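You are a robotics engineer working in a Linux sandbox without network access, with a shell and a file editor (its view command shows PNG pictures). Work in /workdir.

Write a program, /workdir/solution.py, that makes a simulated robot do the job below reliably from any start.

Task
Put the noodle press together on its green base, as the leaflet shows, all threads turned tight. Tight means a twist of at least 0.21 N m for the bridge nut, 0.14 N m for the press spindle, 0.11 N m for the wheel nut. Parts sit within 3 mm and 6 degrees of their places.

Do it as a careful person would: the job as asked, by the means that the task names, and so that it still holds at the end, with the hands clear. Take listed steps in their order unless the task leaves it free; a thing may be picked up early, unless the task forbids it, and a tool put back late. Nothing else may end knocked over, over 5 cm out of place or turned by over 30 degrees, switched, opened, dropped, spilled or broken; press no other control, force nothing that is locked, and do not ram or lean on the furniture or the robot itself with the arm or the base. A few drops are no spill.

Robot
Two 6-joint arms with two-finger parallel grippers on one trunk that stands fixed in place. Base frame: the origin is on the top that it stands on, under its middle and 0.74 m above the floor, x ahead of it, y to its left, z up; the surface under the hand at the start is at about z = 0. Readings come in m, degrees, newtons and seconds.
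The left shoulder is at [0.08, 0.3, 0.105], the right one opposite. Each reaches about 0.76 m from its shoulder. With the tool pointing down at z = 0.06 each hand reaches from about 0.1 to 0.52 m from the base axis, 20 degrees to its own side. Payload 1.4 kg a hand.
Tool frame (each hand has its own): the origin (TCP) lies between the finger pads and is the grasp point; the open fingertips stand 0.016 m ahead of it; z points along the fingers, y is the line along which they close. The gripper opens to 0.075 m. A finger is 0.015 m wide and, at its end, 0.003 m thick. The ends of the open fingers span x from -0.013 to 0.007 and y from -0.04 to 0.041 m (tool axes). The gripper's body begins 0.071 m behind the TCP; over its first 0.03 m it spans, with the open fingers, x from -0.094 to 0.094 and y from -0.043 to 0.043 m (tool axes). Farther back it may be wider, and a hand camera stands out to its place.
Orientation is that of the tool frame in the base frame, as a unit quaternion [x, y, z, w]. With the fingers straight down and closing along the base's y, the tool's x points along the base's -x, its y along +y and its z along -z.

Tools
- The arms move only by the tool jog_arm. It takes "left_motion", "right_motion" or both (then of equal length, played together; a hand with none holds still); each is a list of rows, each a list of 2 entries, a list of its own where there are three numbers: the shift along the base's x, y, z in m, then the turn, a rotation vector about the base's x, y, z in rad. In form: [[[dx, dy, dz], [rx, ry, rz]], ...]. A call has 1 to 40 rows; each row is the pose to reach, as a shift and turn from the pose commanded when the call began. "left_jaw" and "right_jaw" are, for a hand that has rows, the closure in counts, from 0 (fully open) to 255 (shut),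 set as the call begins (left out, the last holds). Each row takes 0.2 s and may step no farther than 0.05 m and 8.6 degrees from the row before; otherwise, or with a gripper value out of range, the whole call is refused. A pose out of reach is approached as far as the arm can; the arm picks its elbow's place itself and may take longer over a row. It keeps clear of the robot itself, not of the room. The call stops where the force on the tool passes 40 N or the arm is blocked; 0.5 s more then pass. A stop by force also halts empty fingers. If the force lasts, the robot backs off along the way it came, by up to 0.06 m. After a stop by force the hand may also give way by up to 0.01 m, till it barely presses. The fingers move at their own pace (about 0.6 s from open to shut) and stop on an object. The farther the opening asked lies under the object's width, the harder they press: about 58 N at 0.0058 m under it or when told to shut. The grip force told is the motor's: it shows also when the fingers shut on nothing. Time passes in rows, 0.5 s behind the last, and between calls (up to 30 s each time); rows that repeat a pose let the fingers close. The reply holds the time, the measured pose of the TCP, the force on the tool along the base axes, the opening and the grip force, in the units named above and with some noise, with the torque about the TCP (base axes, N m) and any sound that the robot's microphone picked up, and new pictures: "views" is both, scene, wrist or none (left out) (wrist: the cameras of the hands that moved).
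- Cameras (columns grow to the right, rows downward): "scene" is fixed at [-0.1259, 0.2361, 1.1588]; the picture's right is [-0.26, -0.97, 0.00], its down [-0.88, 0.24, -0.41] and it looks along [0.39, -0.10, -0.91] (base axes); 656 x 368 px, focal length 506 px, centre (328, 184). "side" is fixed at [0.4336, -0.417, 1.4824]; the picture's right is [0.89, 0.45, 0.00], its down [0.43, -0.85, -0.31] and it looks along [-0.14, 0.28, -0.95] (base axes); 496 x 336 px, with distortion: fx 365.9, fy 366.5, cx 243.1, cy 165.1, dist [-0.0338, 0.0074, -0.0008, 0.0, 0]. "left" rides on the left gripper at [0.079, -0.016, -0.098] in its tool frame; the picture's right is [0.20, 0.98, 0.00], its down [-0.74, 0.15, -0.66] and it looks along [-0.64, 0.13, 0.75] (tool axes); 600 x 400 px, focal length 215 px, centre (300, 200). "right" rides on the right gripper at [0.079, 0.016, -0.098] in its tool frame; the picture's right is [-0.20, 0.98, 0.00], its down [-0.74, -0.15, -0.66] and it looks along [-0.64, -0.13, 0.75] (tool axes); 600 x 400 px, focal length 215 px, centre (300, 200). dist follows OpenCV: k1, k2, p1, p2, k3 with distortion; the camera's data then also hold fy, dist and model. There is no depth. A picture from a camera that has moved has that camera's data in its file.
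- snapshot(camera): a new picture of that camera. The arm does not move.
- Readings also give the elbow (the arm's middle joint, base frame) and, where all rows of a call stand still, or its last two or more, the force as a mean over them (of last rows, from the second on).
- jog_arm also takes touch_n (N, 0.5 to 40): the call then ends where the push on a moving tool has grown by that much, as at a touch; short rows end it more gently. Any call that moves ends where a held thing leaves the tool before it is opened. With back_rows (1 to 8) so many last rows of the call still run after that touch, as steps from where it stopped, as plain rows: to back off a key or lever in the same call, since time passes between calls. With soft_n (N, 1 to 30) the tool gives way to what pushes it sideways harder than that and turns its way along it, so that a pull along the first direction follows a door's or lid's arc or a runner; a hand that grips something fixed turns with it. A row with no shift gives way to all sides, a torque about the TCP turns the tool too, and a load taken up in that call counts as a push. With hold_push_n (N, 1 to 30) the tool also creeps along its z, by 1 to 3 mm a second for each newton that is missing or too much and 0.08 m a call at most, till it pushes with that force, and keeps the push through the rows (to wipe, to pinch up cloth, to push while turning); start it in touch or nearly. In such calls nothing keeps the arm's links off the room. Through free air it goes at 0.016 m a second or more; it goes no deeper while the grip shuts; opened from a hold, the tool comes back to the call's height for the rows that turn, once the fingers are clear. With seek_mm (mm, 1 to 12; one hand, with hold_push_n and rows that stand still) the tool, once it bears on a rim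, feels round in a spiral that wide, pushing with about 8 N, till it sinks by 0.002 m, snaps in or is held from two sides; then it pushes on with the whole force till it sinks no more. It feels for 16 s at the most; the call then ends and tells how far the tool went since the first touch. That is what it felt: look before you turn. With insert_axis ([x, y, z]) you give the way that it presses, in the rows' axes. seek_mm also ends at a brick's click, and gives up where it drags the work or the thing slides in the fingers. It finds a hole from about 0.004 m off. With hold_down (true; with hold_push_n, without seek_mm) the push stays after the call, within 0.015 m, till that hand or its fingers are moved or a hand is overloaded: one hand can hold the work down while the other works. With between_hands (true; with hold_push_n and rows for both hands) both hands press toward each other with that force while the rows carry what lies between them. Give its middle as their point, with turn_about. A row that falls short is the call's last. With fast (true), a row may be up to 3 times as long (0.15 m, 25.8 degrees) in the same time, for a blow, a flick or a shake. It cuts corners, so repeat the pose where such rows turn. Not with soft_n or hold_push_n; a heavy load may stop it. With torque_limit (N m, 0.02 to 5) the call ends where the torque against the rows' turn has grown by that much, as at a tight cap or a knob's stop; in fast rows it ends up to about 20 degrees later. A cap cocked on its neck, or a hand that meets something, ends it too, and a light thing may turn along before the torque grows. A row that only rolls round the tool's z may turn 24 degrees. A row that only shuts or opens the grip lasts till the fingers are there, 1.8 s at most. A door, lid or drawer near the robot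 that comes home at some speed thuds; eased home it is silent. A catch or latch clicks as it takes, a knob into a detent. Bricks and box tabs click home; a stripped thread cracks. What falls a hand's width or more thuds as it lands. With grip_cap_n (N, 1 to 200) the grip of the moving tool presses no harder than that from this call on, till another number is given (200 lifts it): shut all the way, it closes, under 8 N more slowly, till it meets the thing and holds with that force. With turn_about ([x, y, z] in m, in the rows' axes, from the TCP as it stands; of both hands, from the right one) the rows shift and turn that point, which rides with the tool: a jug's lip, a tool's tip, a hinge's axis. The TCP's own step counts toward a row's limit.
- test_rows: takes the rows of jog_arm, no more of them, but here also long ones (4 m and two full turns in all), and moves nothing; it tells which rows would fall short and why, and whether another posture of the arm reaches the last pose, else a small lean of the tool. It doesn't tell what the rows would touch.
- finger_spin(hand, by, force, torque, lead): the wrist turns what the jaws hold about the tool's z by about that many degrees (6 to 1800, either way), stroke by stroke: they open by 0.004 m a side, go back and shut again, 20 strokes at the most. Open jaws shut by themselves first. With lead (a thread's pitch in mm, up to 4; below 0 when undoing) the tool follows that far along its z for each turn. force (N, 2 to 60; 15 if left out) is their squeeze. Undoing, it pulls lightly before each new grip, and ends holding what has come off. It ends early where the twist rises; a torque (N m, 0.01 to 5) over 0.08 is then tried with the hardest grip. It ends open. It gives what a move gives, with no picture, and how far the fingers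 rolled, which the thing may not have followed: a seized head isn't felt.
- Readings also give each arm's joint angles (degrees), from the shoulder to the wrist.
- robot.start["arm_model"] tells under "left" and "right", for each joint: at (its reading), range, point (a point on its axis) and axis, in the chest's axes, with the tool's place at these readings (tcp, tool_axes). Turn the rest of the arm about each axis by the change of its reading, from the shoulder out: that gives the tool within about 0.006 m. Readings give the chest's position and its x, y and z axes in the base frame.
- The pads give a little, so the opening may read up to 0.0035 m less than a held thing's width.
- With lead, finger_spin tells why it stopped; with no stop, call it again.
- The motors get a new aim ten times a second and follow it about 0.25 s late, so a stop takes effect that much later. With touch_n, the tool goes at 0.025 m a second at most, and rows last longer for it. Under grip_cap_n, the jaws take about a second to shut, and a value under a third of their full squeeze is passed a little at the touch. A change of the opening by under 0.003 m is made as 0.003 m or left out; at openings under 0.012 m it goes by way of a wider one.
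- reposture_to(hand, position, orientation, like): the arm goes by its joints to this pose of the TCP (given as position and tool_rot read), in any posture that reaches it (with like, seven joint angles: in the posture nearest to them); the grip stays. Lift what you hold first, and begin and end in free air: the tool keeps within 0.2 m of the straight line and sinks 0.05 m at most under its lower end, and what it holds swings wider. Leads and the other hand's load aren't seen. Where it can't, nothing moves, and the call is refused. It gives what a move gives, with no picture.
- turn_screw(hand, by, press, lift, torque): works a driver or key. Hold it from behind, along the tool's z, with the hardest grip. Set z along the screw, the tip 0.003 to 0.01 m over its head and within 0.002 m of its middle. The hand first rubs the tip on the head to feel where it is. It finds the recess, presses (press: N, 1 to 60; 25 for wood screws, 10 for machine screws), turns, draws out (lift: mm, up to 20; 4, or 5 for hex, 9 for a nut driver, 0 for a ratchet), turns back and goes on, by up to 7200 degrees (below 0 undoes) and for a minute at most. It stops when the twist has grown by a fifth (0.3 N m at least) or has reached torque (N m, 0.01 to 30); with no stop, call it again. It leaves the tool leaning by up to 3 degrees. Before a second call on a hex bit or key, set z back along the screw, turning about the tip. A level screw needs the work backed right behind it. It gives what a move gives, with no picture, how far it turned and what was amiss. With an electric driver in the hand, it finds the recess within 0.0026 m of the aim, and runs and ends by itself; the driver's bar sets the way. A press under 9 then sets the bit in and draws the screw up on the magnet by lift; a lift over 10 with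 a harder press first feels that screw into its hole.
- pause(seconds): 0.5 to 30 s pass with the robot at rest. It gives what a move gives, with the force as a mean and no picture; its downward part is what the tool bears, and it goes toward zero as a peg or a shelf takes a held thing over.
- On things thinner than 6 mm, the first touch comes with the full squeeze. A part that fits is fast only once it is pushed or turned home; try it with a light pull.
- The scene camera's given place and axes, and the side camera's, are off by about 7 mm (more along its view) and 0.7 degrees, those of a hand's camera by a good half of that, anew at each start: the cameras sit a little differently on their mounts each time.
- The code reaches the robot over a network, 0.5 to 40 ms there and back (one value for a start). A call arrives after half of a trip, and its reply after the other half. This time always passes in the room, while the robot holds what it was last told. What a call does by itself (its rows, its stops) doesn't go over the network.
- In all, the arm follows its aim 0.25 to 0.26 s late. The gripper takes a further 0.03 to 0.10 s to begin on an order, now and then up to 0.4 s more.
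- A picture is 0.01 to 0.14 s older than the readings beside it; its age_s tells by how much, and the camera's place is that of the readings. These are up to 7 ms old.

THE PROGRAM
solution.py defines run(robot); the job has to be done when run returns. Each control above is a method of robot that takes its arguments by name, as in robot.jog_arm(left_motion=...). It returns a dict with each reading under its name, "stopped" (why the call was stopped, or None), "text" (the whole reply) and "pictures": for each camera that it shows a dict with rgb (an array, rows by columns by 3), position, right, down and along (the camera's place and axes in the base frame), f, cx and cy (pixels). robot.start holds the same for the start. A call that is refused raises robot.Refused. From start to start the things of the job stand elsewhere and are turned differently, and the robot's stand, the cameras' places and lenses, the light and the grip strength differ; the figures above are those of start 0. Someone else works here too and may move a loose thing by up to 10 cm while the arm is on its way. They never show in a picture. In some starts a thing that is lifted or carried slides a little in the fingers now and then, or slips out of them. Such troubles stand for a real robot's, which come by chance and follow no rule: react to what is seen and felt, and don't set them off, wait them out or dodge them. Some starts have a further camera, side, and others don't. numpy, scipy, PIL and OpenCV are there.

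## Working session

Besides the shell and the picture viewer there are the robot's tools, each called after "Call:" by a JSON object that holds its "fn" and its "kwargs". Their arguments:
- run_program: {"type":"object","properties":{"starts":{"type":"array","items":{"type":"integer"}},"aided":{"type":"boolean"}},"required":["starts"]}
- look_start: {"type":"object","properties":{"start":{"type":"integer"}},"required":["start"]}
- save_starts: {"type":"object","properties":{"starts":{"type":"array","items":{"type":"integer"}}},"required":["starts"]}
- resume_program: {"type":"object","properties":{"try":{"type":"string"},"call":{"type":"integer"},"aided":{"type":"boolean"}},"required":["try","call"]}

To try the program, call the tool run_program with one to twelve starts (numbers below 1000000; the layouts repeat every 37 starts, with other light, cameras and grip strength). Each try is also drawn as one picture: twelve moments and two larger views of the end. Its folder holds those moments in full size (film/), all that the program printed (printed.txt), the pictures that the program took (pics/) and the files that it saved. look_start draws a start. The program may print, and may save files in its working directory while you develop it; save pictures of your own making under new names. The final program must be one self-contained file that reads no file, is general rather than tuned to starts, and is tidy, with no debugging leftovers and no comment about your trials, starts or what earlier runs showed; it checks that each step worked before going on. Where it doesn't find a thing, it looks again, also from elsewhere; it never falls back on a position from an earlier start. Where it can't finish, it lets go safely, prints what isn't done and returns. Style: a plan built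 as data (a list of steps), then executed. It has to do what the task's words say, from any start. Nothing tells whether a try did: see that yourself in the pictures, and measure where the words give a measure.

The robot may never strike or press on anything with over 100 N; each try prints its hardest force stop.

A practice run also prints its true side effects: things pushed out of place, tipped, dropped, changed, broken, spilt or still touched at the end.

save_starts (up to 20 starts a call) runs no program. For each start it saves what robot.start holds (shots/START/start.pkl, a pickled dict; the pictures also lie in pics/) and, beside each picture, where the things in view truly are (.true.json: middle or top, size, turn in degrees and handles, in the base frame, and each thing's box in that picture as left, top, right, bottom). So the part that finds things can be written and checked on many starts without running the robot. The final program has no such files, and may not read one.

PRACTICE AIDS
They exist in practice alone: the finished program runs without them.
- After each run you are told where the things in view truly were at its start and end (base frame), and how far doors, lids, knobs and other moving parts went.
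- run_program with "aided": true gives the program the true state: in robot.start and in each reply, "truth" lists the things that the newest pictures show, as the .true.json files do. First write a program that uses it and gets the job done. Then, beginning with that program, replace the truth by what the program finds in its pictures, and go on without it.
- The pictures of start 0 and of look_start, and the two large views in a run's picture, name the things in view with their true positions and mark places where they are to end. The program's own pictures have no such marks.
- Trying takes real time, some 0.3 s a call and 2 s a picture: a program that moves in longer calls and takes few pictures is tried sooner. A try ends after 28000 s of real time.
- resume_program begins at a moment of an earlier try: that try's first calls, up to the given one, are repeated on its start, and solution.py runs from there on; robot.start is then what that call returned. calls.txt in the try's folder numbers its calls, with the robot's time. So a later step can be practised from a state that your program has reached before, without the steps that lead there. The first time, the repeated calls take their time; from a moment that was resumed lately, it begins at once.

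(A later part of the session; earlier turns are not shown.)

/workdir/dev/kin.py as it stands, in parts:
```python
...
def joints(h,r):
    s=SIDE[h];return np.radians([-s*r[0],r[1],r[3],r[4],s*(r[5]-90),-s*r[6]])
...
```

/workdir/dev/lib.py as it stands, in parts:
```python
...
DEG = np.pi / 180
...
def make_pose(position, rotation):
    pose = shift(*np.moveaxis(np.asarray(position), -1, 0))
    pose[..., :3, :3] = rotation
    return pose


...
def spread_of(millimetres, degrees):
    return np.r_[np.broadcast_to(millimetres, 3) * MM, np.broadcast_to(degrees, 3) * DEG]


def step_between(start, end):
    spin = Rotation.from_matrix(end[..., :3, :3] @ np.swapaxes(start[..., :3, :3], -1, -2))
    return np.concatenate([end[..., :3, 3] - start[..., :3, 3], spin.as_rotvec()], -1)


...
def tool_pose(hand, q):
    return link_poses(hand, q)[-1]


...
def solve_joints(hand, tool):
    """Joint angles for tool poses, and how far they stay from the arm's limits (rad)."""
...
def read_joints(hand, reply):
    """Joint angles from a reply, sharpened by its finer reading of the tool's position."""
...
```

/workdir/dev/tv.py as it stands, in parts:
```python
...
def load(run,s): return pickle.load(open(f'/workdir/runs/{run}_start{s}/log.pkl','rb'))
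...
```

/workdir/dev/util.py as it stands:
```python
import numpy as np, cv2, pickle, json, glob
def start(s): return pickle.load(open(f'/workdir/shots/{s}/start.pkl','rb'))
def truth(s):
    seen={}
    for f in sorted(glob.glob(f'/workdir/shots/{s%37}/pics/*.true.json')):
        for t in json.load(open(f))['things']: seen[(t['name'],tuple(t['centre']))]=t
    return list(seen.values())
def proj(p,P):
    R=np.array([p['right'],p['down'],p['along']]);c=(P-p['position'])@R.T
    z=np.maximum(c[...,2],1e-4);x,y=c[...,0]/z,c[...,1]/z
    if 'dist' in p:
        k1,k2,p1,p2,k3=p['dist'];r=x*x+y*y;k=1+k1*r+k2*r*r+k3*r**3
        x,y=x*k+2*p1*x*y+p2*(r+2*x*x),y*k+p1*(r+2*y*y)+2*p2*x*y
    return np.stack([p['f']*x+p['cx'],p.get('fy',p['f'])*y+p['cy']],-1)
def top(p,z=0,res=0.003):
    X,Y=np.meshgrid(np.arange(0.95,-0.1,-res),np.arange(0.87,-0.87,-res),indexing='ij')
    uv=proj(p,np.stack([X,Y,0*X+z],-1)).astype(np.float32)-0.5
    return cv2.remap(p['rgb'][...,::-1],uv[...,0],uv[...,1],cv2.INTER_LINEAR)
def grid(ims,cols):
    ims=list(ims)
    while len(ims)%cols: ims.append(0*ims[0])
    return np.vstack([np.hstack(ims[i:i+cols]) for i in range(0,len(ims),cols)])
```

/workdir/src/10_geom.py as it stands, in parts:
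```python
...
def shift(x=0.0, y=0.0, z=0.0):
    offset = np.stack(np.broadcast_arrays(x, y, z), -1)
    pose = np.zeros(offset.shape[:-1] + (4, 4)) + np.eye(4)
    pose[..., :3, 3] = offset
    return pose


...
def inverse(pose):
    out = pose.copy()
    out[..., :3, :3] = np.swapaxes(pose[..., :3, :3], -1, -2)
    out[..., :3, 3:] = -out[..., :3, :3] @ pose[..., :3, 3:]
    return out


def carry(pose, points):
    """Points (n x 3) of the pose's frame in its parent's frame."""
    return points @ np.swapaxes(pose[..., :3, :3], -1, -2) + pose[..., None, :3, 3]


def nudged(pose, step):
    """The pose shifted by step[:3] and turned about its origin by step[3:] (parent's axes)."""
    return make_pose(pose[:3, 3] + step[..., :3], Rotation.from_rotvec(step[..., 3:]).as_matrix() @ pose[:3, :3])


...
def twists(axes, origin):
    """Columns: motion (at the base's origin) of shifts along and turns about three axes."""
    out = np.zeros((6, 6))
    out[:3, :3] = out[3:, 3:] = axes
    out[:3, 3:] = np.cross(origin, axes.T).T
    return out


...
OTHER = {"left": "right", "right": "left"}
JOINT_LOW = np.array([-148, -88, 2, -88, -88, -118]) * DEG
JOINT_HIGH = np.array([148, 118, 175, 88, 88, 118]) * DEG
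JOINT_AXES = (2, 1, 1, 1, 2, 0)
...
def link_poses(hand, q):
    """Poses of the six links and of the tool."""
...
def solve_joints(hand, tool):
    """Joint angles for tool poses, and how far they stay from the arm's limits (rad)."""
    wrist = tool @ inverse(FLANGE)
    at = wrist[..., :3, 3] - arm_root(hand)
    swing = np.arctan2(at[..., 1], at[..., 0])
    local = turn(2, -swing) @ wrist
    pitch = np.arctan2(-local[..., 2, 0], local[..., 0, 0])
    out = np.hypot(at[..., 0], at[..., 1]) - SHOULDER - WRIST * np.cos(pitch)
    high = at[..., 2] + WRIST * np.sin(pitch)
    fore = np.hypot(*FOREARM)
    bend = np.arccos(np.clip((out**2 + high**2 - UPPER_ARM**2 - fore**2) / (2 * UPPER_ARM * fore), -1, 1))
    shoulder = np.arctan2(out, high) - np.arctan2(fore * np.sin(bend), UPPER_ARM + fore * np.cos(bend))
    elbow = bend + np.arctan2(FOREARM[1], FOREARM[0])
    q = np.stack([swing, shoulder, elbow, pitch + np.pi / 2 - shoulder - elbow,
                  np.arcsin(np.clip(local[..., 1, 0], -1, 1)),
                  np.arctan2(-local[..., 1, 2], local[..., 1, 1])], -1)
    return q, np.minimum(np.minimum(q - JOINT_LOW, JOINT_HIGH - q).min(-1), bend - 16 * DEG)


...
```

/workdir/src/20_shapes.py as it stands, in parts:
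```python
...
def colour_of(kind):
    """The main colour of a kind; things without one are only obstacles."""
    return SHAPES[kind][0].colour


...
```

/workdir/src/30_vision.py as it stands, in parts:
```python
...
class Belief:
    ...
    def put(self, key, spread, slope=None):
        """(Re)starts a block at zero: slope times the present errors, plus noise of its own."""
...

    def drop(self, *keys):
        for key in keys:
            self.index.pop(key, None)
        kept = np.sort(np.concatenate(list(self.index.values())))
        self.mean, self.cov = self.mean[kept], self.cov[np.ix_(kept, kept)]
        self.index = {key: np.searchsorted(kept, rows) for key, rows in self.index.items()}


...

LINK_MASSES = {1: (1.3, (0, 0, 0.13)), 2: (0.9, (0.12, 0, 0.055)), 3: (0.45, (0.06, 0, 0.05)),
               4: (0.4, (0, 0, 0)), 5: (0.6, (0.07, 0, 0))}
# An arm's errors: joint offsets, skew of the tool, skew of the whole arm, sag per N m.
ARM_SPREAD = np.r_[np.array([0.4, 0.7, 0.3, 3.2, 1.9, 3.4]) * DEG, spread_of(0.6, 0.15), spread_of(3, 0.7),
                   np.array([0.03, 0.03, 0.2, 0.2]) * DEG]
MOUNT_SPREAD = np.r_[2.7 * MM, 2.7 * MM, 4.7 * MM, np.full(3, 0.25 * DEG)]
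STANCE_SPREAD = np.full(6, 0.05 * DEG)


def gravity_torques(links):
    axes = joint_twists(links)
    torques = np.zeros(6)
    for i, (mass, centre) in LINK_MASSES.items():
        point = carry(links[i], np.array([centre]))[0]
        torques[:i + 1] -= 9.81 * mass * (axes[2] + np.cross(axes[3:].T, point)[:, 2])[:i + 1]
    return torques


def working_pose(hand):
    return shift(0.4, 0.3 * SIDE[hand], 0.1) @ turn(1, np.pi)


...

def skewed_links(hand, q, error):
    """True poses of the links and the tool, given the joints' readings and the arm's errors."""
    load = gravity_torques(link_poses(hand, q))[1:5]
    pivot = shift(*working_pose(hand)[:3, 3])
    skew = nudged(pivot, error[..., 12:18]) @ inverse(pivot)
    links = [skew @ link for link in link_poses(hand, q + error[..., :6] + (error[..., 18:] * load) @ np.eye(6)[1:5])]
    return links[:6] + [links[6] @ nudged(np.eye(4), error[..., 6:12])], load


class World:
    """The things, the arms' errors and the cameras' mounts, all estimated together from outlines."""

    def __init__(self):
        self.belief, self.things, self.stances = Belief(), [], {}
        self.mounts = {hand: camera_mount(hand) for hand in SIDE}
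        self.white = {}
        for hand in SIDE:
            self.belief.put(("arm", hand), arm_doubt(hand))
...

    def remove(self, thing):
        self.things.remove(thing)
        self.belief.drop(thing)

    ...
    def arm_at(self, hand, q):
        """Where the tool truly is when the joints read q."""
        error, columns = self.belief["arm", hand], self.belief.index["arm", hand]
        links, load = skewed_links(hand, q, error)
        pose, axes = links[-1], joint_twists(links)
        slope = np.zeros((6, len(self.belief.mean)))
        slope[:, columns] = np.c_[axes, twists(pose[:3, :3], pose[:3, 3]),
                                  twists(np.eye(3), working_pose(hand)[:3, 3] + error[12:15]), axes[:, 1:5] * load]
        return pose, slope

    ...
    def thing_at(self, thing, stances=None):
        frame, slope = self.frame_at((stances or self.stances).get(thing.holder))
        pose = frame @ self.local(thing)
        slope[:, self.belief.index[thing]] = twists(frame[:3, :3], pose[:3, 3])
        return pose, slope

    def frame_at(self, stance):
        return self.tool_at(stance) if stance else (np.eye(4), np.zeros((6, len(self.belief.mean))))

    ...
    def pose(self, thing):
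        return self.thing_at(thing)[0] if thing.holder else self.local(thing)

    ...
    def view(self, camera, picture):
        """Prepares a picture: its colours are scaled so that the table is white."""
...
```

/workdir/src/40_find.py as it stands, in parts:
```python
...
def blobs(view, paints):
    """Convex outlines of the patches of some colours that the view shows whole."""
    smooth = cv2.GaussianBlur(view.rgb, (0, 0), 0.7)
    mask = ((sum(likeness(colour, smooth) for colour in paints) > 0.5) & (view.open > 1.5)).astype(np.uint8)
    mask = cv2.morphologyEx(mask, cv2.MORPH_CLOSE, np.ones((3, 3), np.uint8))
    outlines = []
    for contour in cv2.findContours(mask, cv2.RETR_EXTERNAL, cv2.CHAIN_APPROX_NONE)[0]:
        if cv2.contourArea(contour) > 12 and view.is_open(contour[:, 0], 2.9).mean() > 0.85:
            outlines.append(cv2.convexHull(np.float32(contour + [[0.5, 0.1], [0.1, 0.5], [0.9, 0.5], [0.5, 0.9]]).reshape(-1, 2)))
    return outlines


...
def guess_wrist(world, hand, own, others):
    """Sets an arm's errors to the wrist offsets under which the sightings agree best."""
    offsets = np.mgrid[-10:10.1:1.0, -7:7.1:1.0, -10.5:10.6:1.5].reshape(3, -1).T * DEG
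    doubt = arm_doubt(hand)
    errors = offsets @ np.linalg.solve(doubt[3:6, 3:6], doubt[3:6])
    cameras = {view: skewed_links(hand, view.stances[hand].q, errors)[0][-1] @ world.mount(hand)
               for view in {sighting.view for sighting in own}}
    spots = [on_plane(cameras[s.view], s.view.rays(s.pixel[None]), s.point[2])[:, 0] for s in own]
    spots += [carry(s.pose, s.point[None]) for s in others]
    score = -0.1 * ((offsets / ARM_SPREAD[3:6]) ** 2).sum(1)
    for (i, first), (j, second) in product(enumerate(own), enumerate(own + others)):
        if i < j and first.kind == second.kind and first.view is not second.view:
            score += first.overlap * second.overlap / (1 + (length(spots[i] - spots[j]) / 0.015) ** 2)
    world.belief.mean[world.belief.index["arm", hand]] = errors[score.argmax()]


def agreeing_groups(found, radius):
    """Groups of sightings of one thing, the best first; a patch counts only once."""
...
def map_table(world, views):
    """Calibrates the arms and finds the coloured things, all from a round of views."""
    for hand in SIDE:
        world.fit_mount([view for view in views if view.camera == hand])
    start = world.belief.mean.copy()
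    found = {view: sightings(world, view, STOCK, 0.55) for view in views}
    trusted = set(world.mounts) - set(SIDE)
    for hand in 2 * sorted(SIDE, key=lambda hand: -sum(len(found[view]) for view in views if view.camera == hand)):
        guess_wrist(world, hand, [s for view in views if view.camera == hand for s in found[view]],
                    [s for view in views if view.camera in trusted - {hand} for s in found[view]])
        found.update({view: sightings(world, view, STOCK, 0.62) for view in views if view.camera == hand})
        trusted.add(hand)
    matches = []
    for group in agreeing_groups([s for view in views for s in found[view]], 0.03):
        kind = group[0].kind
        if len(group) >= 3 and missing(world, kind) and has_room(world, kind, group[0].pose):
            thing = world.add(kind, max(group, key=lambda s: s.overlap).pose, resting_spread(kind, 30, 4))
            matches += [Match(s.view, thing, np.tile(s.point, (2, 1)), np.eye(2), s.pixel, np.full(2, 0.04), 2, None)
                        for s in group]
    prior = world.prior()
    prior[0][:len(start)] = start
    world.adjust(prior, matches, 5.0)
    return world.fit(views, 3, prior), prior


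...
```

Call:
{"fn": "run_program", "kwargs": {"starts": [0,4,5,9], "aided": true}}

```text
start 0: the program ran to its end; ended at 61 s after 54 calls; force stops 0; side effects: none; picture: runs/007_start0/film.png
truly, at the start (base frame, m): drip pan middle [0.304, 0.275, 0.009], turned 25.0 degrees; noodle sieve middle [0.206, 0.447, 0.013], turned -155.0 degrees; barrel yoke middle [0.443, 0.292, 0.008], turned -87.0 degrees; noodle die middle [0.074, -0.165, 0.007], turned -35.0 degrees; dough barrel middle [0.33, -0.222, 0.03], turned 107.0 degrees; wooden plunger middle [0.403, -0.358, 0.04], turned -112.0 degrees; thrust pad middle [0.479, 0.019, 0.009], turned -75.0 degrees; press bridge middle [0.562, 0.441, 0.012], turned 86.0 degrees; short pillar middle [0.238, 0.049, 0.028], turned 26.0 degrees; tall pillar middle [0.404, -0.146, 0.05], turned -67.0 degrees; short pillar middle [0.192, 0.15, 0.028], turned -34.0 degrees; tall pillar middle [0.488, -0.184, 0.05], turned -98.0 degrees; hand wheel middle [0.453, 0.463, 0.006], turned -85.0 degrees; bridge nut middle [0.562, -0.225, 0.01], turned 114.0 degrees; bridge nut middle [0.302, -0.34, 0.01], turned -99.0 degrees; press spindle middle [0.614, -0.33, 0.013], turned -3.0 degrees
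truly, at the end (base frame, m): drip pan middle [0.304, 0.275, 0.009], turned 25.0 degrees; noodle sieve middle [0.206, 0.447, 0.013], turned -155.0 degrees; barrel yoke middle [0.443, 0.292, 0.008], turned -87.0 degrees; noodle die middle [0.074, -0.165, 0.007], turned -35.0 degrees; dough barrel middle [0.33, -0.222, 0.03], turned 107.0 degrees; wooden plunger middle [0.403, -0.358, 0.04], turned -112.0 degrees; thrust pad middle [0.479, 0.019, 0.009], turned -75.0 degrees; press bridge middle [0.562, 0.441, 0.012], turned 86.0 degrees; short pillar middle [0.238, 0.049, 0.028], turned 26.0 degrees; tall pillar middle [0.404, -0.146, 0.05], turned -67.0 degrees; short pillar middle [0.192, 0.15, 0.028], turned -34.0 degrees; tall pillar middle [0.488, -0.184, 0.05], turned -98.0 degrees; hand wheel middle [0.453, 0.463, 0.006], turned -85.0 degrees; bridge nut middle [0.562, -0.225, 0.01], turned 114.0 degrees; bridge nut middle [0.302, -0.34, 0.01], turned -99.0 degrees; press spindle middle [0.614, -0.33, 0.013], turned -3.0 degrees
40 0.063 51.8; 80 0.051 52.7; 120 0.04 53.6; 160 0.0281 54.5; 200 0.0161 55.5; 240 0.004 56.4; 255 0.0 57.1; 200 0.0161 58.2; 190 0.0191 59.4; 186 0.0191 60.1; 100 0.046 61.0;

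start 4: the program ran to its end; ended at 61 s after 54 calls; force stops 0; side effects: none; picture: runs/007_start4/film.png
truly, at the start (base frame, m): drip pan middle [0.179, -0.045, 0.009], turned -95.0 degrees; noodle sieve middle [0.154, 0.465, 0.013], turned -11.0 degrees; barrel yoke middle [0.395, 0.247, 0.008], turned -17.0 degrees; noodle die middle [0.201, 0.091, 0.007], turned -37.0 degrees; dough barrel middle [0.326, -0.196, 0.03], turned 130.0 degrees; wooden plunger middle [0.249, -0.386, 0.04], turned 163.0 degrees; thrust pad middle [0.236, -0.202, 0.009], turned 137.0 degrees; press bridge middle [0.253, 0.35, 0.012], turned 173.0 degrees; short pillar middle [0.503, -0.171, 0.028], turned 101.0 degrees; tall pillar middle [0.403, -0.092, 0.05], turned -94.0 degrees; short pillar middle [0.413, -0.465, 0.028], turned -79.0 degrees; tall pillar middle [0.49, -0.101, 0.05], turned -122.0 degrees; hand wheel middle [0.48, 0.408, 0.006], turned 100.0 degrees; bridge nut middle [0.304, -0.111, 0.01], turned 82.0 degrees; bridge nut middle [0.54, -0.402, 0.01], turned -176.0 degrees; press spindle middle [0.153, -0.173, 0.013], turned 173.0 degrees
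truly, at the end (base frame, m): drip pan middle [0.179, -0.045, 0.009], turned -95.0 degrees; noodle sieve middle [0.154, 0.465, 0.013], turned -11.0 degrees; barrel yoke middle [0.395, 0.247, 0.008], turned -17.0 degrees; noodle die middle [0.201, 0.091, 0.007], turned -37.0 degrees; dough barrel middle [0.326, -0.196, 0.03], turned 130.0 degrees; wooden plunger middle [0.249, -0.386, 0.04], turned 163.0 degrees; thrust pad middle [0.236, -0.202, 0.009], turned 137.0 degrees; press bridge middle [0.253, 0.35, 0.012], turned 173.0 degrees; short pillar middle [0.503, -0.171, 0.028], turned 101.0 degrees; tall pillar middle [0.403, -0.092, 0.05], turned -94.0 degrees; short pillar middle [0.413, -0.465, 0.028], turned -79.0 degrees; tall pillar middle [0.49, -0.101, 0.05], turned -122.0 degrees; hand wheel middle [0.48, 0.408, 0.006], turned 100.0 degrees; bridge nut middle [0.304, -0.111, 0.01], turned 82.0 degrees; bridge nut middle [0.54, -0.402, 0.01], turned -176.0 degrees; press spindle middle [0.153, -0.173, 0.013], turned 173.0 degrees
40 0.0631 52.0; 80 0.0509 52.7; 120 0.0399 53.6; 160 0.0281 54.5; 200 0.016 55.5; 240 0.0042 56.4; 255 0.0 57.6; 200 0.016 58.5; 190 0.019 59.8; 186 0.019 60.5; 100 0.046 61.4;

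start 5: the program ran to its end; ended at 62 s after 54 calls; force stops 0; side effects: none; picture: runs/007_start5/film.png
truly, at the start (base frame, m): drip pan middle [0.182, 0.074, 0.009], turned 171.0 degrees; noodle sieve middle [0.216, 0.27, 0.013], turned 26.0 degrees; barrel yoke middle [0.383, 0.203, 0.008], turned -109.0 degrees; noodle die middle [0.358, -0.222, 0.007], turned 88.0 degrees; dough barrel middle [0.151, -0.554, 0.03], turned -56.0 degrees; wooden plunger middle [0.247, -0.438, 0.04], turned -41.0 degrees; thrust pad middle [0.449, -0.551, 0.009], turned 163.0 degrees; press bridge middle [0.522, 0.256, 0.012], turned -114.0 degrees; short pillar middle [0.275, -0.53, 0.028], turned 81.0 degrees; tall pillar middle [0.506, -0.193, 0.05], turned -102.0 degrees; short pillar middle [0.214, -0.277, 0.028], turned -107.0 degrees; tall pillar middle [0.353, -0.34, 0.05], turned -104.0 degrees; hand wheel middle [0.391, 0.467, 0.006], turned 1.0 degrees; bridge nut middle [0.539, -0.465, 0.01], turned 21.0 degrees; bridge nut middle [0.496, -0.271, 0.01], turned -26.0 degrees; press spindle middle [0.17, -0.061, 0.013], turned -163.0 degrees
truly, at the end (base frame, m): drip pan middle [0.182, 0.074, 0.009], turned 171.0 degrees; noodle sieve middle [0.216, 0.27, 0.013], turned 26.0 degrees; barrel yoke middle [0.383, 0.203, 0.008], turned -109.0 degrees; noodle die middle [0.358, -0.222, 0.007], turned 88.0 degrees; dough barrel middle [0.151, -0.554, 0.03], turned -56.0 degrees; wooden plunger middle [0.247, -0.438, 0.04], turned -41.0 degrees; thrust pad middle [0.449, -0.551, 0.009], turned 163.0 degrees; press bridge middle [0.522, 0.256, 0.012], turned -114.0 degrees; short pillar middle [0.275, -0.53, 0.028], turned 81.0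 degrees; tall pillar middle [0.506, -0.193, 0.05], turned -102.0 degrees; short pillar middle [0.214, -0.277, 0.028], turned -107.0 degrees; tall pillar middle [0.353, -0.34, 0.05], turned -104.0 degrees; hand wheel middle [0.391, 0.467, 0.006], turned 1.0 degrees; bridge nut middle [0.539, -0.465, 0.01], turned 21.0 degrees; bridge nut middle [0.496, -0.271, 0.01], turned -26.0 degrees; press spindle middle [0.17, -0.061, 0.013], turned -163.0 degrees
40 0.063 53.0; 80 0.051 53.7; 120 0.04 54.6; 160 0.028 55.6; 200 0.016 56.9; 240 0.0041 57.9; 255 0.0 58.6; 200 0.016 59.5; 190 0.019 60.3; 186 0.019 61.0; 100 0.0461 62.0;

start 9: the program ran to its end; ended at 61 s after 54 calls; force stops 0; side effects: none; picture: runs/007_start9/film.png
truly, at the start (base frame, m): drip pan middle [0.205, 0.116, 0.009], turned 153.0 degrees; noodle sieve middle [0.222, 0.314, 0.013], turned -69.0 degrees; barrel yoke middle [0.374, 0.292, 0.008], turned 94.0 degrees; noodle die middle [0.607, -0.348, 0.007], turned -127.0 degrees; dough barrel middle [0.238, -0.413, 0.03], turned 127.0 degrees; wooden plunger middle [0.345, -0.157, 0.04], turned 156.0 degrees; thrust pad middle [0.194, -0.184, 0.009], turned 30.0 degrees; press bridge middle [0.498, 0.379, 0.012], turned -97.0 degrees; short pillar middle [0.484, 0.016, 0.028], turned 180.0 degrees; tall pillar middle [0.466, -0.182, 0.05], turned -88.0 degrees; short pillar middle [0.167, -0.046, 0.028], turned -61.0 degrees; tall pillar middle [0.516, -0.207, 0.05], turned -84.0 degrees; hand wheel middle [0.337, 0.51, 0.006], turned -111.0 degrees; bridge nut middle [0.577, -0.177, 0.01], turned 55.0 degrees; bridge nut middle [0.242, -0.2, 0.01], turned 152.0 degrees; press spindle middle [0.318, -0.254,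 0.013], turned 151.0 degrees
truly, at the end (base frame, m): drip pan middle [0.205, 0.116, 0.009], turned 153.0 degrees; noodle sieve middle [0.222, 0.314, 0.013], turned -69.0 degrees; barrel yoke middle [0.374, 0.292, 0.008], turned 94.0 degrees; noodle die middle [0.607, -0.348, 0.007], turned -127.0 degrees; dough barrel middle [0.238, -0.413, 0.03], turned 127.0 degrees; wooden plunger middle [0.345, -0.157, 0.04], turned 156.0 degrees; thrust pad middle [0.194, -0.184, 0.009], turned 30.0 degrees; press bridge middle [0.498, 0.379, 0.012], turned -97.0 degrees; short pillar middle [0.484, 0.016, 0.028], turned 180.0 degrees; tall pillar middle [0.466, -0.182, 0.05], turned -88.0 degrees; short pillar middle [0.167, -0.046, 0.028], turned -61.0 degrees; tall pillar middle [0.516, -0.207, 0.05], turned -84.0 degrees; hand wheel middle [0.337, 0.51, 0.006], turned -111.0 degrees; bridge nut middle [0.577, -0.177, 0.01], turned 55.0 degrees; bridge nut middle [0.242, -0.2, 0.01], turned 152.0 degrees; press spindle middle [0.318, -0.254, 0.013], turned 151.0 degrees
40 0.0632 51.8; 80 0.0511 52.7; 120 0.0402 53.6; 160 0.0281 54.5; 200 0.016 55.4; 240 0.0039 56.3; 255 0.0 57.5; 200 0.016 58.4; 190 0.0191 59.7; 186 0.0191 60.4; 100 0.046 61.5;
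```

```bash
cd /workdir/dev; cat > t12.py <<'EOF'
from tv import *
np.set_printoptions(precision=2,suppress=True,linewidth=220,floatmode='fixed',sign=' ')
Ls=[load('007',s) for s in (0,4,9)]
for i in range(3,44):
    o=[]
    for L in Ls:
        n,c,r=L[i];q0=solve_joints('right',make_pose(*L[3][1]['right']))[0];qc=solve_joints('right',make_pose(*c['right']))[0]
        o.append(str((read_joints('right',r)-q0)/DEG))
    if i%2 or i>29: print(i,n[:5],'%5.1f'%((qc-q0)[0]/DEG),*o,r['right_force'])
print(Ls[0][10][2]['text'])
EOF
python t12.py
```

```text
3 repos   0.0 [-0.29  0.47 -0.84  0.45  0.41  0.03] [-0.15  0.33 -0.48  0.25  0.00  0.04] [-0.15  0.21 -0.23  0.07  0.42 -0.26] [0.8, 0.0, 0.7]
5 jog r   0.4 [ 0.29  0.06  0.55  0.16  0.29  0.20] [ 0.19  0.30  0.06  0.42  0.48  0.24] [ 0.32  0.16  0.37  0.17  0.20  0.24] [0.1, -0.8, -1.6]
7 jog r   0.8 [ 0.71  0.54  0.79  0.52  0.59  0.53] [ 0.70  0.77  0.35  0.76  0.61  0.65] [ 0.69  0.69  0.66  0.56  0.59  0.53] [0.2, -0.8, -0.2]
9 jog r   1.2 [ 1.09  1.26  0.94  1.04  1.08  0.92] [ 0.91  1.26  0.90  1.41  1.29  0.95] [ 1.23  1.05  0.91  1.22  0.99  1.23] [1.3, -1.1, 0.9]
11 jog r   0.8 [ 0.76  1.15  0.94  0.97  1.12  1.01] [ 0.65  0.92  0.90  1.03  1.22  0.77] [ 0.95  1.06  0.93  0.94  1.02  0.94] [-1.4, -1.0, -2.9]
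13 jog r   0.4 [ 0.49  0.75  0.64  0.75  0.58  0.67] [ 0.31  0.89  0.17  0.87  0.79  0.63] [ 0.51  0.65  0.46  0.67  0.69  0.74] [0.7, 1.8, 0.3]
15 jog r   0.0 [-0.09  0.38  0.10  0.42  0.39  0.12] [-0.20  0.54 -0.18  0.44  0.60 -0.17] [ 0.27  0.38  0.04  0.36  0.03  0.24] [-0.1, -0.8, -0.6]
17 jog r  -0.4 [-0.21 -0.22 -0.05 -0.23 -0.33 -0.07] [-0.63 -0.02 -0.57  0.04  0.22 -0.33] [-0.29 -0.03 -0.46 -0.15 -0.19 -0.35] [1.0, 1.0, 1.5]
19 jog r  -0.8 [-0.63 -0.70 -0.45 -0.75 -0.79 -0.53] [-0.79 -0.62 -0.69 -0.59 -0.43 -0.46] [-0.79 -0.50 -0.50 -0.69 -0.52 -0.46] [-0.9, 0.2, -0.7]
21 jog r  -1.2 [-0.86 -1.02 -0.85 -0.96 -1.20 -0.65] [-1.20 -1.02 -1.00 -0.90 -0.93 -0.96] [-1.11 -0.92 -1.16 -0.95 -1.00 -0.98] [0.9, 1.3, 2.3]
23 jog r  -0.8 [-0.78 -0.72 -0.99 -0.59 -1.09 -0.68] [-0.88 -1.04 -0.79 -1.06 -0.58 -0.95] [-0.73 -0.86 -1.06 -0.84 -1.09 -0.73] [0.5, -0.3, 1.6]
25 jog r  -0.4 [-0.48 -0.46 -0.57 -0.56 -0.52 -0.67] [-0.47 -0.66 -0.30 -0.88 -0.52 -0.57] [-0.60 -0.63 -0.38 -0.76 -0.38 -0.48] [-0.9, -0.2, -1.3]
27 jog r   0.0 [-0.13  0.03 -0.38 -0.05 -0.08 -0.23] [ 0.09 -0.21 -0.28 -0.18 -0.31  0.02] [-0.16 -0.29  0.04 -0.38 -0.17 -0.27] [0.4, 0.2, 0.2]
29 jog r   0.4 [ 0.12  0.32  0.17  0.14  0.40  0.35] [ 0.38  0.27 -0.15  0.37  0.08  0.14] [ 0.05  0.20  0.23  0.12  0.51  0.16] [0.0, -1.2, 1.2]
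30 jog r   0.6 [ 0.11  0.45  0.34  0.36  0.78  0.35] [ 0.63  0.40  0.15  0.53  0.12  0.77] [ 0.38  0.40  0.46  0.32  0.48  0.24] [0.0, 0.4, 0.5]
31 pause   0.6 [ 0.13  0.41  0.37  0.36  0.82  0.34] [ 0.61  0.38  0.20  0.50  0.20  0.74] [ 0.38  0.40  0.46  0.32  0.48  0.24] [-0.1, 0.2, 0.6]
32 pause   0.6 [ 0.14  0.43  0.42  0.34  0.82  0.35] [ 0.61  0.43  0.19  0.54  0.21  0.74] [ 0.39  0.42  0.48  0.35  0.49  0.26] [-0.2, 0.0, 0.0]
33 jog r   0.0 [-0.09  0.02 -0.19  0.24  0.01  0.07] [-0.26 -0.11  0.32 -0.28  0.22 -0.24] [ 0.02 -0.04  0.12  0.03  0.01  0.02] [-0.9, 0.2, -0.9]
34 jog r   0.0 [-0.03 -0.19  0.17  0.05 -0.12  0.02] [-0.26  0.19 -0.05 -0.06  0.31  0.02] [ 0.04 -0.11  0.37 -0.24 -0.18  0.03] [0.7, -0.5, 0.2]
35 jog r   0.0 [ 0.04 -0.11 -0.06  0.24 -0.06 -0.04] [ 0.01 -0.15  0.35  0.04  0.01  0.06] [ 0.06 -0.13 -0.20  0.43 -0.20  0.03] [-1.1, -0.3, -0.3]
36 jog r   8.0 [ 7.78 -7.73  7.55 -7.64  7.67  7.98] [ 7.95 -7.75  7.51 -7.37  7.51  7.94] [ 8.12 -7.93  7.82 -7.56  7.40  7.86] [1.8, -0.4, 2.2]
37 pause   8.0 [ 7.95 -7.73  7.57 -7.64  7.71  7.92] [ 8.00 -7.76  7.50 -7.37  7.70  7.95] [ 8.12 -8.08  7.91 -7.57  7.49  7.93] [0.6, 0.8, -0.2]
38 jog r   0.0 [ 0.22 -0.33  0.09  0.20  0.38  0.16] [ 0.60 -0.34  0.30 -0.09 -0.30  0.56] [ 0.31 -0.26  0.32 -0.26 -0.03  0.25] [-0.3, 0.5, -0.2]
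39 pause   0.0 [ 0.21 -0.26  0.07  0.20  0.42  0.14] [ 0.43 -0.33  0.22 -0.07 -0.21  0.44] [ 0.33 -0.25  0.32 -0.26 -0.11  0.32] [-0.5, -0.4, -0.3]
40 jog r  -8.0 [-7.65  7.72 -7.47  7.46 -7.78 -7.64] [-7.77  7.47 -7.54  7.84 -7.69 -7.94] [-7.66  7.75 -7.90  8.01 -7.59 -7.86] [0.1, -0.3, 0.4]
41 pause  -8.0 [-7.64  7.73 -7.47  7.45 -7.78 -7.63] [-7.75  7.48 -7.54  7.84 -7.72 -7.88] [-7.66  7.75 -7.90  8.00 -7.60 -7.76] [-0.6, -1.0, -0.9]
42 jog r   0.0 [-0.41  0.34 -0.26  0.26  0.06 -0.27] [-0.28  0.39 -0.64  0.75 -0.10 -0.39] [-0.37  0.05 -0.44  0.88 -0.01 -0.18] [1.6, -1.2, 1.3]
43 pause   0.0 [-0.30  0.34 -0.26  0.28  0.02 -0.33] [-0.30  0.37 -0.60  0.71 -0.11 -0.36] [-0.37  0.05 -0.43  0.88 -0.01 -0.18] [1.0, 0.5, 1.3]
time: 11.1
left_position: [0.3986, 0.2971, 0.2564]
left_tool_rot: [0.001, 0.98, 0.0, 0.197]
left_force: [0.5, 1.1, -0.2]
left_torque: [0.0, 0.02, 0.03]
left_gripper_width: 0.075
left_finger_force: 0.2
left_joint angles: [0.5, 11.2, 0.0, 61.3, 84.9, 90.1, 0.4]
left_elbow: [0.131, 0.2991, 0.3639]
right_position: [0.3641, -0.0921, 0.2719]
right_tool_rot: [-0.225, 0.859, 0.127, 0.441]
right_force: [-1.0, -0.3, -0.2]
right_torque: [-0.02, -0.01, -0.03]
right_gripper_width: 0.075
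right_finger_force: 0.1
right_joint angles: [35.7, -13.0, 0.0, 97.1, 41.4, 94.0, 4.2]
right_elbow: [0.0281, -0.3229, 0.3621]
right joints allow a turn about the tool's z of: [110.0, -120.0]
chest position: [0.0001, -0.0002, 0.105]
chest axes: [[1.0, 0.0, 0.0], [0.0, 1.0, 0.0], [0.0, 0.0, 1.0]]
```

```bash
cd /workdir/dev; cat > t12.py <<'EOF'
from tv import *
np.set_printoptions(precision=1,suppress=True,linewidth=220,floatmode='fixed',sign=' ')
Ls=[load('007',s) for s in (0,4,5,9)]
for i in list(range(4,20))+list(range(30,55)):
    o=[]
    for L in Ls:
        n,c,r=L[i]
        o.append(str(step_between(make_pose(*c['right']),tool_pose('right',read_joints('right',r)))/spread_of(1,1)))
    print(i,n[:5],*o)
EOF
python t12.py
```

```text
4 jog r [-0.6 -0.6 -0.1 -0.1 -0.1  0.2] [ 0.3 -0.1  0.2 -0.1 -0.0 -0.1] [-0.0 -0.3 -0.7 -0.3 -0.1  0.2] [ 0.3 -0.3  1.3 -0.1 -0.3  0.2]
5 jog r [ 0.2 -1.3  1.8  0.1 -0.5 -0.1] [ 0.7 -1.0  3.0  0.2 -0.4 -0.1] [ 0.4 -0.7  1.8  0.2 -0.3 -0.1] [ 0.6 -1.0  2.4  0.1 -0.5 -0.2]
6 jog r [ 0.4 -1.4  1.0 -0.1 -0.1 -0.0] [ 1.0 -0.8  2.9  0.1 -0.4  0.0] [ 0.8 -1.1  3.2  0.2 -0.5 -0.1] [ 1.3 -0.9  2.6 -0.0 -0.6 -0.1]
7 jog r [ 0.8 -1.1  2.5  0.0 -0.6 -0.1] [ 1.2 -0.7  3.6  0.1 -0.6 -0.2] [ 1.1 -1.0  3.5  0.4 -0.6 -0.0] [ 1.3 -0.9  2.5 -0.0 -0.6 -0.1]
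8 jog r [ 1.6 -1.4  1.6 -0.1 -0.4 -0.1] [ 1.2 -1.7  1.6 -0.0 -0.4 -0.0] [ 0.0 -0.8  0.5  0.1 -0.1 -0.2] [ 1.2 -0.8  2.3  0.2 -0.3 -0.0]
9 jog r [ 1.6 -0.4  2.0 -0.0 -0.4 -0.0] [ 1.0 -1.5  1.1 -0.1 -0.1 -0.1] [ 0.8 -1.2  2.6  0.2 -0.6 -0.2] [ 0.2 -0.4  2.9  0.2 -0.4 -0.2]
10 jog r [ 0.6  0.2 -1.6 -0.1  0.3  0.1] [ 0.3 -1.0 -1.5 -0.2  0.4  0.0] [-0.4 -0.5 -0.6  0.1  0.1  0.0] [-0.7  0.7 -0.2  0.1  0.2  0.1]
11 jog r [-0.2  0.9 -3.7 -0.1  0.7  0.1] [-0.5 -0.1 -2.2 -0.1  0.5  0.2] [-0.6  0.4 -2.0 -0.0  0.5  0.2] [-0.8  1.5 -3.0 -0.1  0.6  0.3]
12 jog r [-0.7  1.6 -3.2 -0.2  0.7  0.1] [-0.6  1.3 -4.0 -0.2  0.8  0.2] [-0.9  1.3 -3.7 -0.0  0.6  0.2] [-1.4  1.7 -3.9 -0.1  0.7  0.2]
13 jog r [-0.9  0.9 -4.9 -0.3  0.9  0.1] [ 0.0  0.9 -2.8 -0.1  0.8  0.1] [-0.8  1.2 -2.7  0.1  0.8  0.1] [-1.0  1.5 -2.8  0.0  0.7  0.2]
14 jog r [-1.1  0.9 -4.2 -0.4  0.8 -0.0] [-0.2  0.6 -3.5 -0.1  1.0  0.1] [-0.8  0.9 -3.1 -0.2  0.6  0.2] [-1.3  1.1 -4.0 -0.1  0.9  0.1]
15 jog r [-0.4  0.5 -4.4 -0.3  0.9  0.2] [ 0.4  0.7 -3.4 -0.3  0.8  0.4] [-0.8  1.2 -2.8 -0.1  0.7  0.1] [-1.0  1.7 -3.8 -0.3  0.8  0.2]
16 jog r [-0.5  0.4 -4.5 -0.4  0.8  0.0] [-0.0  0.6 -2.9 -0.2  0.8  0.3] [-0.7  0.9 -3.3 -0.3  0.7  0.1] [-0.2  1.1 -3.8 -0.4  0.8  0.2]
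17 jog r [-1.1  1.3 -4.2 -0.1  0.7  0.1] [ 0.1  0.5 -2.6 -0.1  0.7  0.3] [-0.8  1.3 -2.5 -0.1  0.5  0.1] [-0.3  1.5 -2.7 -0.2  0.6  0.3]
18 jog r [-0.7  0.7 -3.6 -0.2  0.6  0.2] [-0.6  1.0 -1.8  0.1  0.5  0.2] [-0.7  1.1 -3.9 -0.1  0.8  0.0] [ 0.2  1.7 -3.2 -0.1  0.5  0.2]
19 jog r [-0.8  1.1 -3.3 -0.1  0.5  0.1] [-0.7  1.2 -2.7  0.1  0.7  0.2] [-0.9  1.5 -3.2  0.0  0.6  0.1] [-0.2  1.2 -4.4 -0.0  0.8  0.1]
30 jog r [ 2.1 -2.0  3.5  0.3 -0.6 -0.2] [ 0.8 -0.8  4.7  0.3 -0.7 -0.5] [ 0.4 -1.2  2.1 -0.1 -0.5  0.0] [ 1.4 -1.5  3.1  0.0 -0.7 -0.1]
31 pause [ 1.8 -1.9  3.5  0.3 -0.6 -0.1] [ 0.7 -0.8  4.5  0.3 -0.7 -0.4] [ 0.4 -1.1  2.1 -0.1 -0.5  0.0] [ 1.4 -1.5  3.1  0.0 -0.7 -0.1]
32 pause [ 1.8 -1.8  3.1  0.3 -0.5 -0.1] [ 0.7 -0.7  4.3  0.3 -0.6 -0.4] [ 0.4 -1.1  2.0 -0.1 -0.5  0.0] [ 1.3 -1.4  2.8  0.0 -0.6 -0.1]
33 jog r [-0.0 -0.7  0.4  0.0  0.1 -0.1] [ 0.7 -1.0 -0.8 -0.0 -0.1  0.1] [ 0.7 -0.8 -0.0 -0.1 -0.0 -0.2] [-0.4 -0.1 -0.7 -0.0  0.1  0.0]
34 jog r [-0.5 -1.0 -0.2 -0.1 -0.0 -0.1] [ 1.1 -0.1 -0.7  0.1  0.2 -0.0] [-0.4  0.6 -0.5 -0.1  0.0  0.0] [ 0.0 -0.3 -1.3 -0.1 -0.0 -0.1]
35 jog r [-0.8 -0.5  0.3 -0.1  0.0  0.0] [-0.9 -0.5 -1.8 -0.1  0.2 -0.0] [-0.0  1.3 -0.0  0.1 -0.0  0.0] [-1.1 -0.9  0.9 -0.1  0.0 -0.1]
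36 jog r [ 2.0 -1.3  0.5 -0.2  0.0 -0.5] [ 1.1 -1.4  0.0 -0.4  0.1 -0.5] [ 1.4 -0.9 -1.0 -0.4  0.1 -0.6] [ 0.3 -1.2 -0.7 -0.5 -0.0 -0.4]
37 pause [ 1.2 -0.5  0.4 -0.3  0.0 -0.3] [ 0.4 -0.8  0.1 -0.4  0.2 -0.2] [ 1.4 -0.7 -1.1 -0.4  0.1 -0.5] [-0.3 -1.3 -0.4 -0.4  0.0 -0.3]
38 jog r [-2.9  1.3  0.7  0.3  0.1  0.5] [-2.9  2.2  0.2  0.4  0.0  0.1] [-1.2  1.2  0.7  0.5  0.1  0.2] [-1.5  1.5  0.1  0.3 -0.1  0.2]
39 pause [-2.7  1.4  0.4  0.3  0.2  0.5] [-2.3  1.4  0.7  0.3 -0.0  0.0] [-0.5  0.5  0.7  0.4  0.1  0.0] [-1.5  1.5  0.1  0.3 -0.1  0.1]
40 jog r [-1.0  3.1 -0.6  0.5 -0.1  0.3] [-2.4  1.5  0.5  0.3 -0.1  0.4] [-0.8  1.7  0.4  0.6 -0.3  0.3] [-2.0  2.9  0.7  0.4  0.0  0.6]
41 pause [-1.0  3.2 -0.6  0.5 -0.1  0.3] [-2.4  1.6  0.4  0.3 -0.1  0.4] [-1.1  1.4  0.0  0.5 -0.2  0.2] [-2.0  3.0  0.7  0.5  0.0  0.5]
42 jog r [ 2.0 -1.9 -1.0 -0.4  0.2 -0.2] [ 1.2 -2.1 -0.1 -0.6  0.2 -0.2] [ 1.1 -2.3 -0.7 -0.5  0.4 -0.6] [-0.2 -3.2  0.1 -0.4  0.3 -0.3]
43 pause [ 1.7 -1.4 -1.1 -0.4  0.2 -0.1] [ 1.2 -2.2 -0.2 -0.6  0.2 -0.2] [ 0.5 -1.2 -1.1 -0.5  0.4 -0.4] [-0.2 -3.2  0.0 -0.4  0.3 -0.3]
44 jog r [ 0.8 -0.6 -1.1 -0.3  0.2 -0.0] [ 0.8 -2.1  0.1 -0.3  0.2 -0.3] [ 0.4 -0.1 -0.4 -0.2  0.4 -0.1] [-0.4 -1.9  0.5 -0.3  0.2 -0.2]
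45 jog r [ 0.7 -0.4 -1.1 -0.1  0.3 -0.1] [ 0.4 -2.2  0.2 -0.2  0.1 -0.2] [-0.1 -0.1 -0.7 -0.2  0.2 -0.1] [-0.7 -2.0  0.6 -0.3  0.1 -0.2]
46 jog r [ 0.4 -0.7 -1.4 -0.3  0.4 -0.1] [ 0.1 -2.1 -0.1 -0.3  0.1 -0.2] [-0.1 -0.3 -1.1 -0.3  0.3 -0.1] [-0.9 -1.9  0.6 -0.2 -0.0 -0.2]
47 jog r [ 1.0 -0.1 -0.9 -0.1  0.0 -0.2] [-0.2 -1.7  0.2 -0.2  0.1 -0.1] [ 0.2  0.4 -0.4 -0.3  0.0 -0.2] [-1.2 -1.7  0.6 -0.2  0.0 -0.2]
48 jog r [ 1.0 -0.1 -1.0 -0.0  0.1 -0.1] [-0.1 -1.9  0.2 -0.2  0.1 -0.1] [ 0.2  0.1 -0.7 -0.3  0.1 -0.2] [-1.3 -1.6  0.6 -0.2  0.0 -0.1]
49 jog r [ 1.0 -0.1 -0.9 -0.1  0.0 -0.1] [-0.3 -1.5  0.3 -0.2  0.1 -0.1] [ 0.2  0.0 -0.8 -0.1  0.2 -0.2] [-1.0 -2.0  0.5 -0.3 -0.0 -0.2]
50 jog r [ 1.0 -0.1 -0.9 -0.1  0.0 -0.1] [-0.2 -1.7  0.3 -0.2  0.1 -0.1] [ 0.1  0.1 -0.6 -0.1  0.2 -0.1] [-1.2 -1.7  0.7 -0.2 -0.0 -0.2]
51 jog r [ 0.9 -0.1 -0.9 -0.1  0.1 -0.1] [-0.1 -1.8  0.5 -0.2  0.1 -0.1] [-0.1  0.5 -0.6 -0.1  0.2 -0.1] [-1.2 -1.7  0.7 -0.2 -0.0 -0.2]
52 jog r [ 0.9 -0.1 -0.9 -0.1  0.1 -0.1] [-0.4 -1.4  0.5 -0.3  0.1 -0.1] [-0.1  0.5 -0.6 -0.1  0.2 -0.1] [-1.4 -1.5  0.6 -0.3 -0.0 -0.2]
53 jog r [ 0.9 -0.1 -0.9 -0.1  0.1 -0.1] [-0.4 -1.4  0.5 -0.3  0.1 -0.1] [-0.0  0.5 -0.5 -0.1  0.2 -0.1] [-1.4 -1.5  0.6 -0.3 -0.0 -0.2]
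54 jog r [ 1.1 -0.1 -0.8 -0.0  0.1 -0.1] [-0.2 -1.6  0.5 -0.2  0.1 -0.1] [-0.0  0.5 -0.5 -0.1  0.2 -0.1] [-1.2 -1.8  0.6 -0.3 -0.0 -0.2]
```

```bash
cd /workdir; python - <<'EOF'
p='src/30_vision.py';s=open(p).read()
a=s.index('LINK_MASSES = ');b=s.index("# An arm's errors")
s=s[:a]+s[b:]
s=s.replace("sag per N m.","sag per metre of lever.").replace("np.array([0.03, 0.03, 0.2, 0.2]) * DEG]","np.array([0.7, 0.7, 2, 2]) * DEG]")
a=s.index('def gravity_torques');b=s.index('def working_pose')
s=s[:a]+'''def levers(links):
    """The levers on which the gripper's weight acts at the four middle joints."""
    body = carry(links[-1], np.array([[-0.03, 0, -0.1]]))[..., 0, :]
    return np.stack([np.cross(body - links[i][..., :3, 3], links[i][..., :3, JOINT_AXES[i]])[..., 2]
                     for i in range(1, 5)], -1)


'''+s[b:]
a=s.index('def skewed_links');b=s.index('class World')
s=s[:a]+'''def arm_skews(hand, error):
    pivot = shift(*working_pose(hand)[:3, 3])
    return nudged(pivot, error[..., 12:18]) @ inverse(pivot), nudged(np.eye(4), error[..., 6:12])


def joint_errors(hand, q, error):
    return error[..., :6] + (error[..., 18:] * levers(link_poses(hand, q))) @ np.eye(6)[1:5]


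def true_links(hand, q, error):
    """True poses of the links and the tool, given the joints' readings and the arm's errors."""
    whole, tool = arm_skews(hand, error)
    links = [whole @ link for link in link_poses(hand, q + joint_errors(hand, q, error))]
    return links[:6] + [links[6] @ tool]


def true_joints(hand, pose, error):
    """The joints' readings at which the tool truly has the pose."""
    whole, tool = arm_skews(hand, error)
    q = solve_joints(hand, inverse(whole) @ pose @ inverse(tool))
    return q - joint_errors(hand, q - error[:6], error)


'''+s[b:]
s=s.replace("links, load = skewed_links(hand, q, error)","links = true_links(hand, q, error)").replace("axes[:, 1:5] * load]","axes[:, 1:5] * levers(links)]")
s=s.replace("STANCE_SPREAD = np.full(6, 0.05 * DEG)","STANCE_SPREAD = np.full(6, 0.08 * DEG)")
s=s.replace('''    def drop(self, *keys):''','''    def blur(self, key, spread):
        self.cov[self.index[key], self.index[key]] += np.square(spread)

    def drop(self, *keys):''')
s=s.replace('''    def remove(self, thing):''','''    def put(self, thing, pose, spread):
        thing.anchor, thing.holder = pose, None
        self.belief.put(thing, spread)

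    def hand_over(self, thing, holder, spread):
        """From now on the thing rides with this hand, or stands still."""
        (pose, slope), (frame, frame_slope) = self.thing_at(thing), self.frame_at(self.stances.get(holder))
        thing.anchor, thing.holder = inverse(frame) @ pose, holder
        self.belief.put(thing, spread, np.linalg.solve(twists(frame[:3, :3], pose[:3, 3]), slope - frame_slope))

    def remove(self, thing):''')
open(p,'w').write(s)
p='src/40_find.py';s=open(p).read()
s=s.replace("skewed_links(hand, view.stances[hand].q, errors)[0][-1]","true_links(hand, view.stances[hand].q, errors)[-1]")
s=s.replace("[[0.5, 0.1], [0.1, 0.5], [0.9, 0.5], [0.5, 0.9]]","[[0.5, -0.4], [-0.4, 0.5], [1.4, 0.5], [0.5, 1.4]]")
s=s.replace('''    for group in agreeing_groups([s for view in views for s in found[view]], 0.03):
''','''    groups = agreeing_groups([s for view in views for s in found[view]], 0.03)
    for group in sorted(groups, key=lambda group: colour_of(group[0].kind) != "green"):
''')
open(p,'w').write(s)
p='src/10_geom.py';s=open(p).read()
s=s.replace('''"""Joint angles for tool poses, and how far they stay from the arm's limits (rad)."""''','''"""Joint angles for tool poses; a pose that is too far gives a stretched elbow, past its limit."""''')
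s=s.replace("    q = np.stack([swing, shoulder","    return np.stack([swing, shoulder").replace("\n                  np.arc","\n                     np.arc")
s=s.replace('''    return q, np.minimum(np.minimum(q - JOINT_LOW, JOINT_HIGH - q).min(-1), bend - 16 * DEG)
''','''

def joint_leeway(q):
    return np.minimum(q - JOINT_LOW, JOINT_HIGH - q).min(-1)
''')
s=s.replace("[-148, -88, 2, -88, -88, -118]","[-148, -85, 26, -88, -80, -118]").replace("[148, 118, 175, 88, 88, 118]","[148, 118, 172, 88, 80, 118]")
open(p,'w').write(s)
EOF
python - <<'EOF'
import pickle
s=pickle.load(open('/workdir/shots/0/start.pkl','rb'))
for k,j in s['arm_model']['left'].items(): print(k,j)
EOF
```

```text
at [0.42, 25.21, 0.0, 73.01, 82.01, 89.76, 0.35]
range [[-148.0, 173.0], [-88.0, 118.0], [0.0, 0.0], [2.0, 175.0], [-88.0, 88.0], [2.0, 178.0], [-118.0, 118.0]]
point [[0.06, 0.3, -0.0409], [0.08, 0.2998, 0.0], [0.08, 0.2998, 0.0], [0.1924, 0.299, 0.2389], [0.4435, 0.2972, 0.2632], [0.4827, 0.2969, 0.1891], [0.4431, 0.297, 0.1539]]
axis [[0.0, 0.0, -1.0], [0.0073, 1.0, 0.0], [0.0, 0.0, 0.0], [0.0073, 1.0, 0.0], [0.0073, 1.0, 0.0], [1.0, -0.0073, -0.0039], [0.004, 0.0041, 1.0]]
slides [False, False, False, False, False, False, False]
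tcp [0.3985, 0.2966, 0.0231]
tool_axes [[-1.0, 0.0012, 0.004], [0.0012, 1.0, -0.0041], [-0.004, -0.0041, -1.0]]
```

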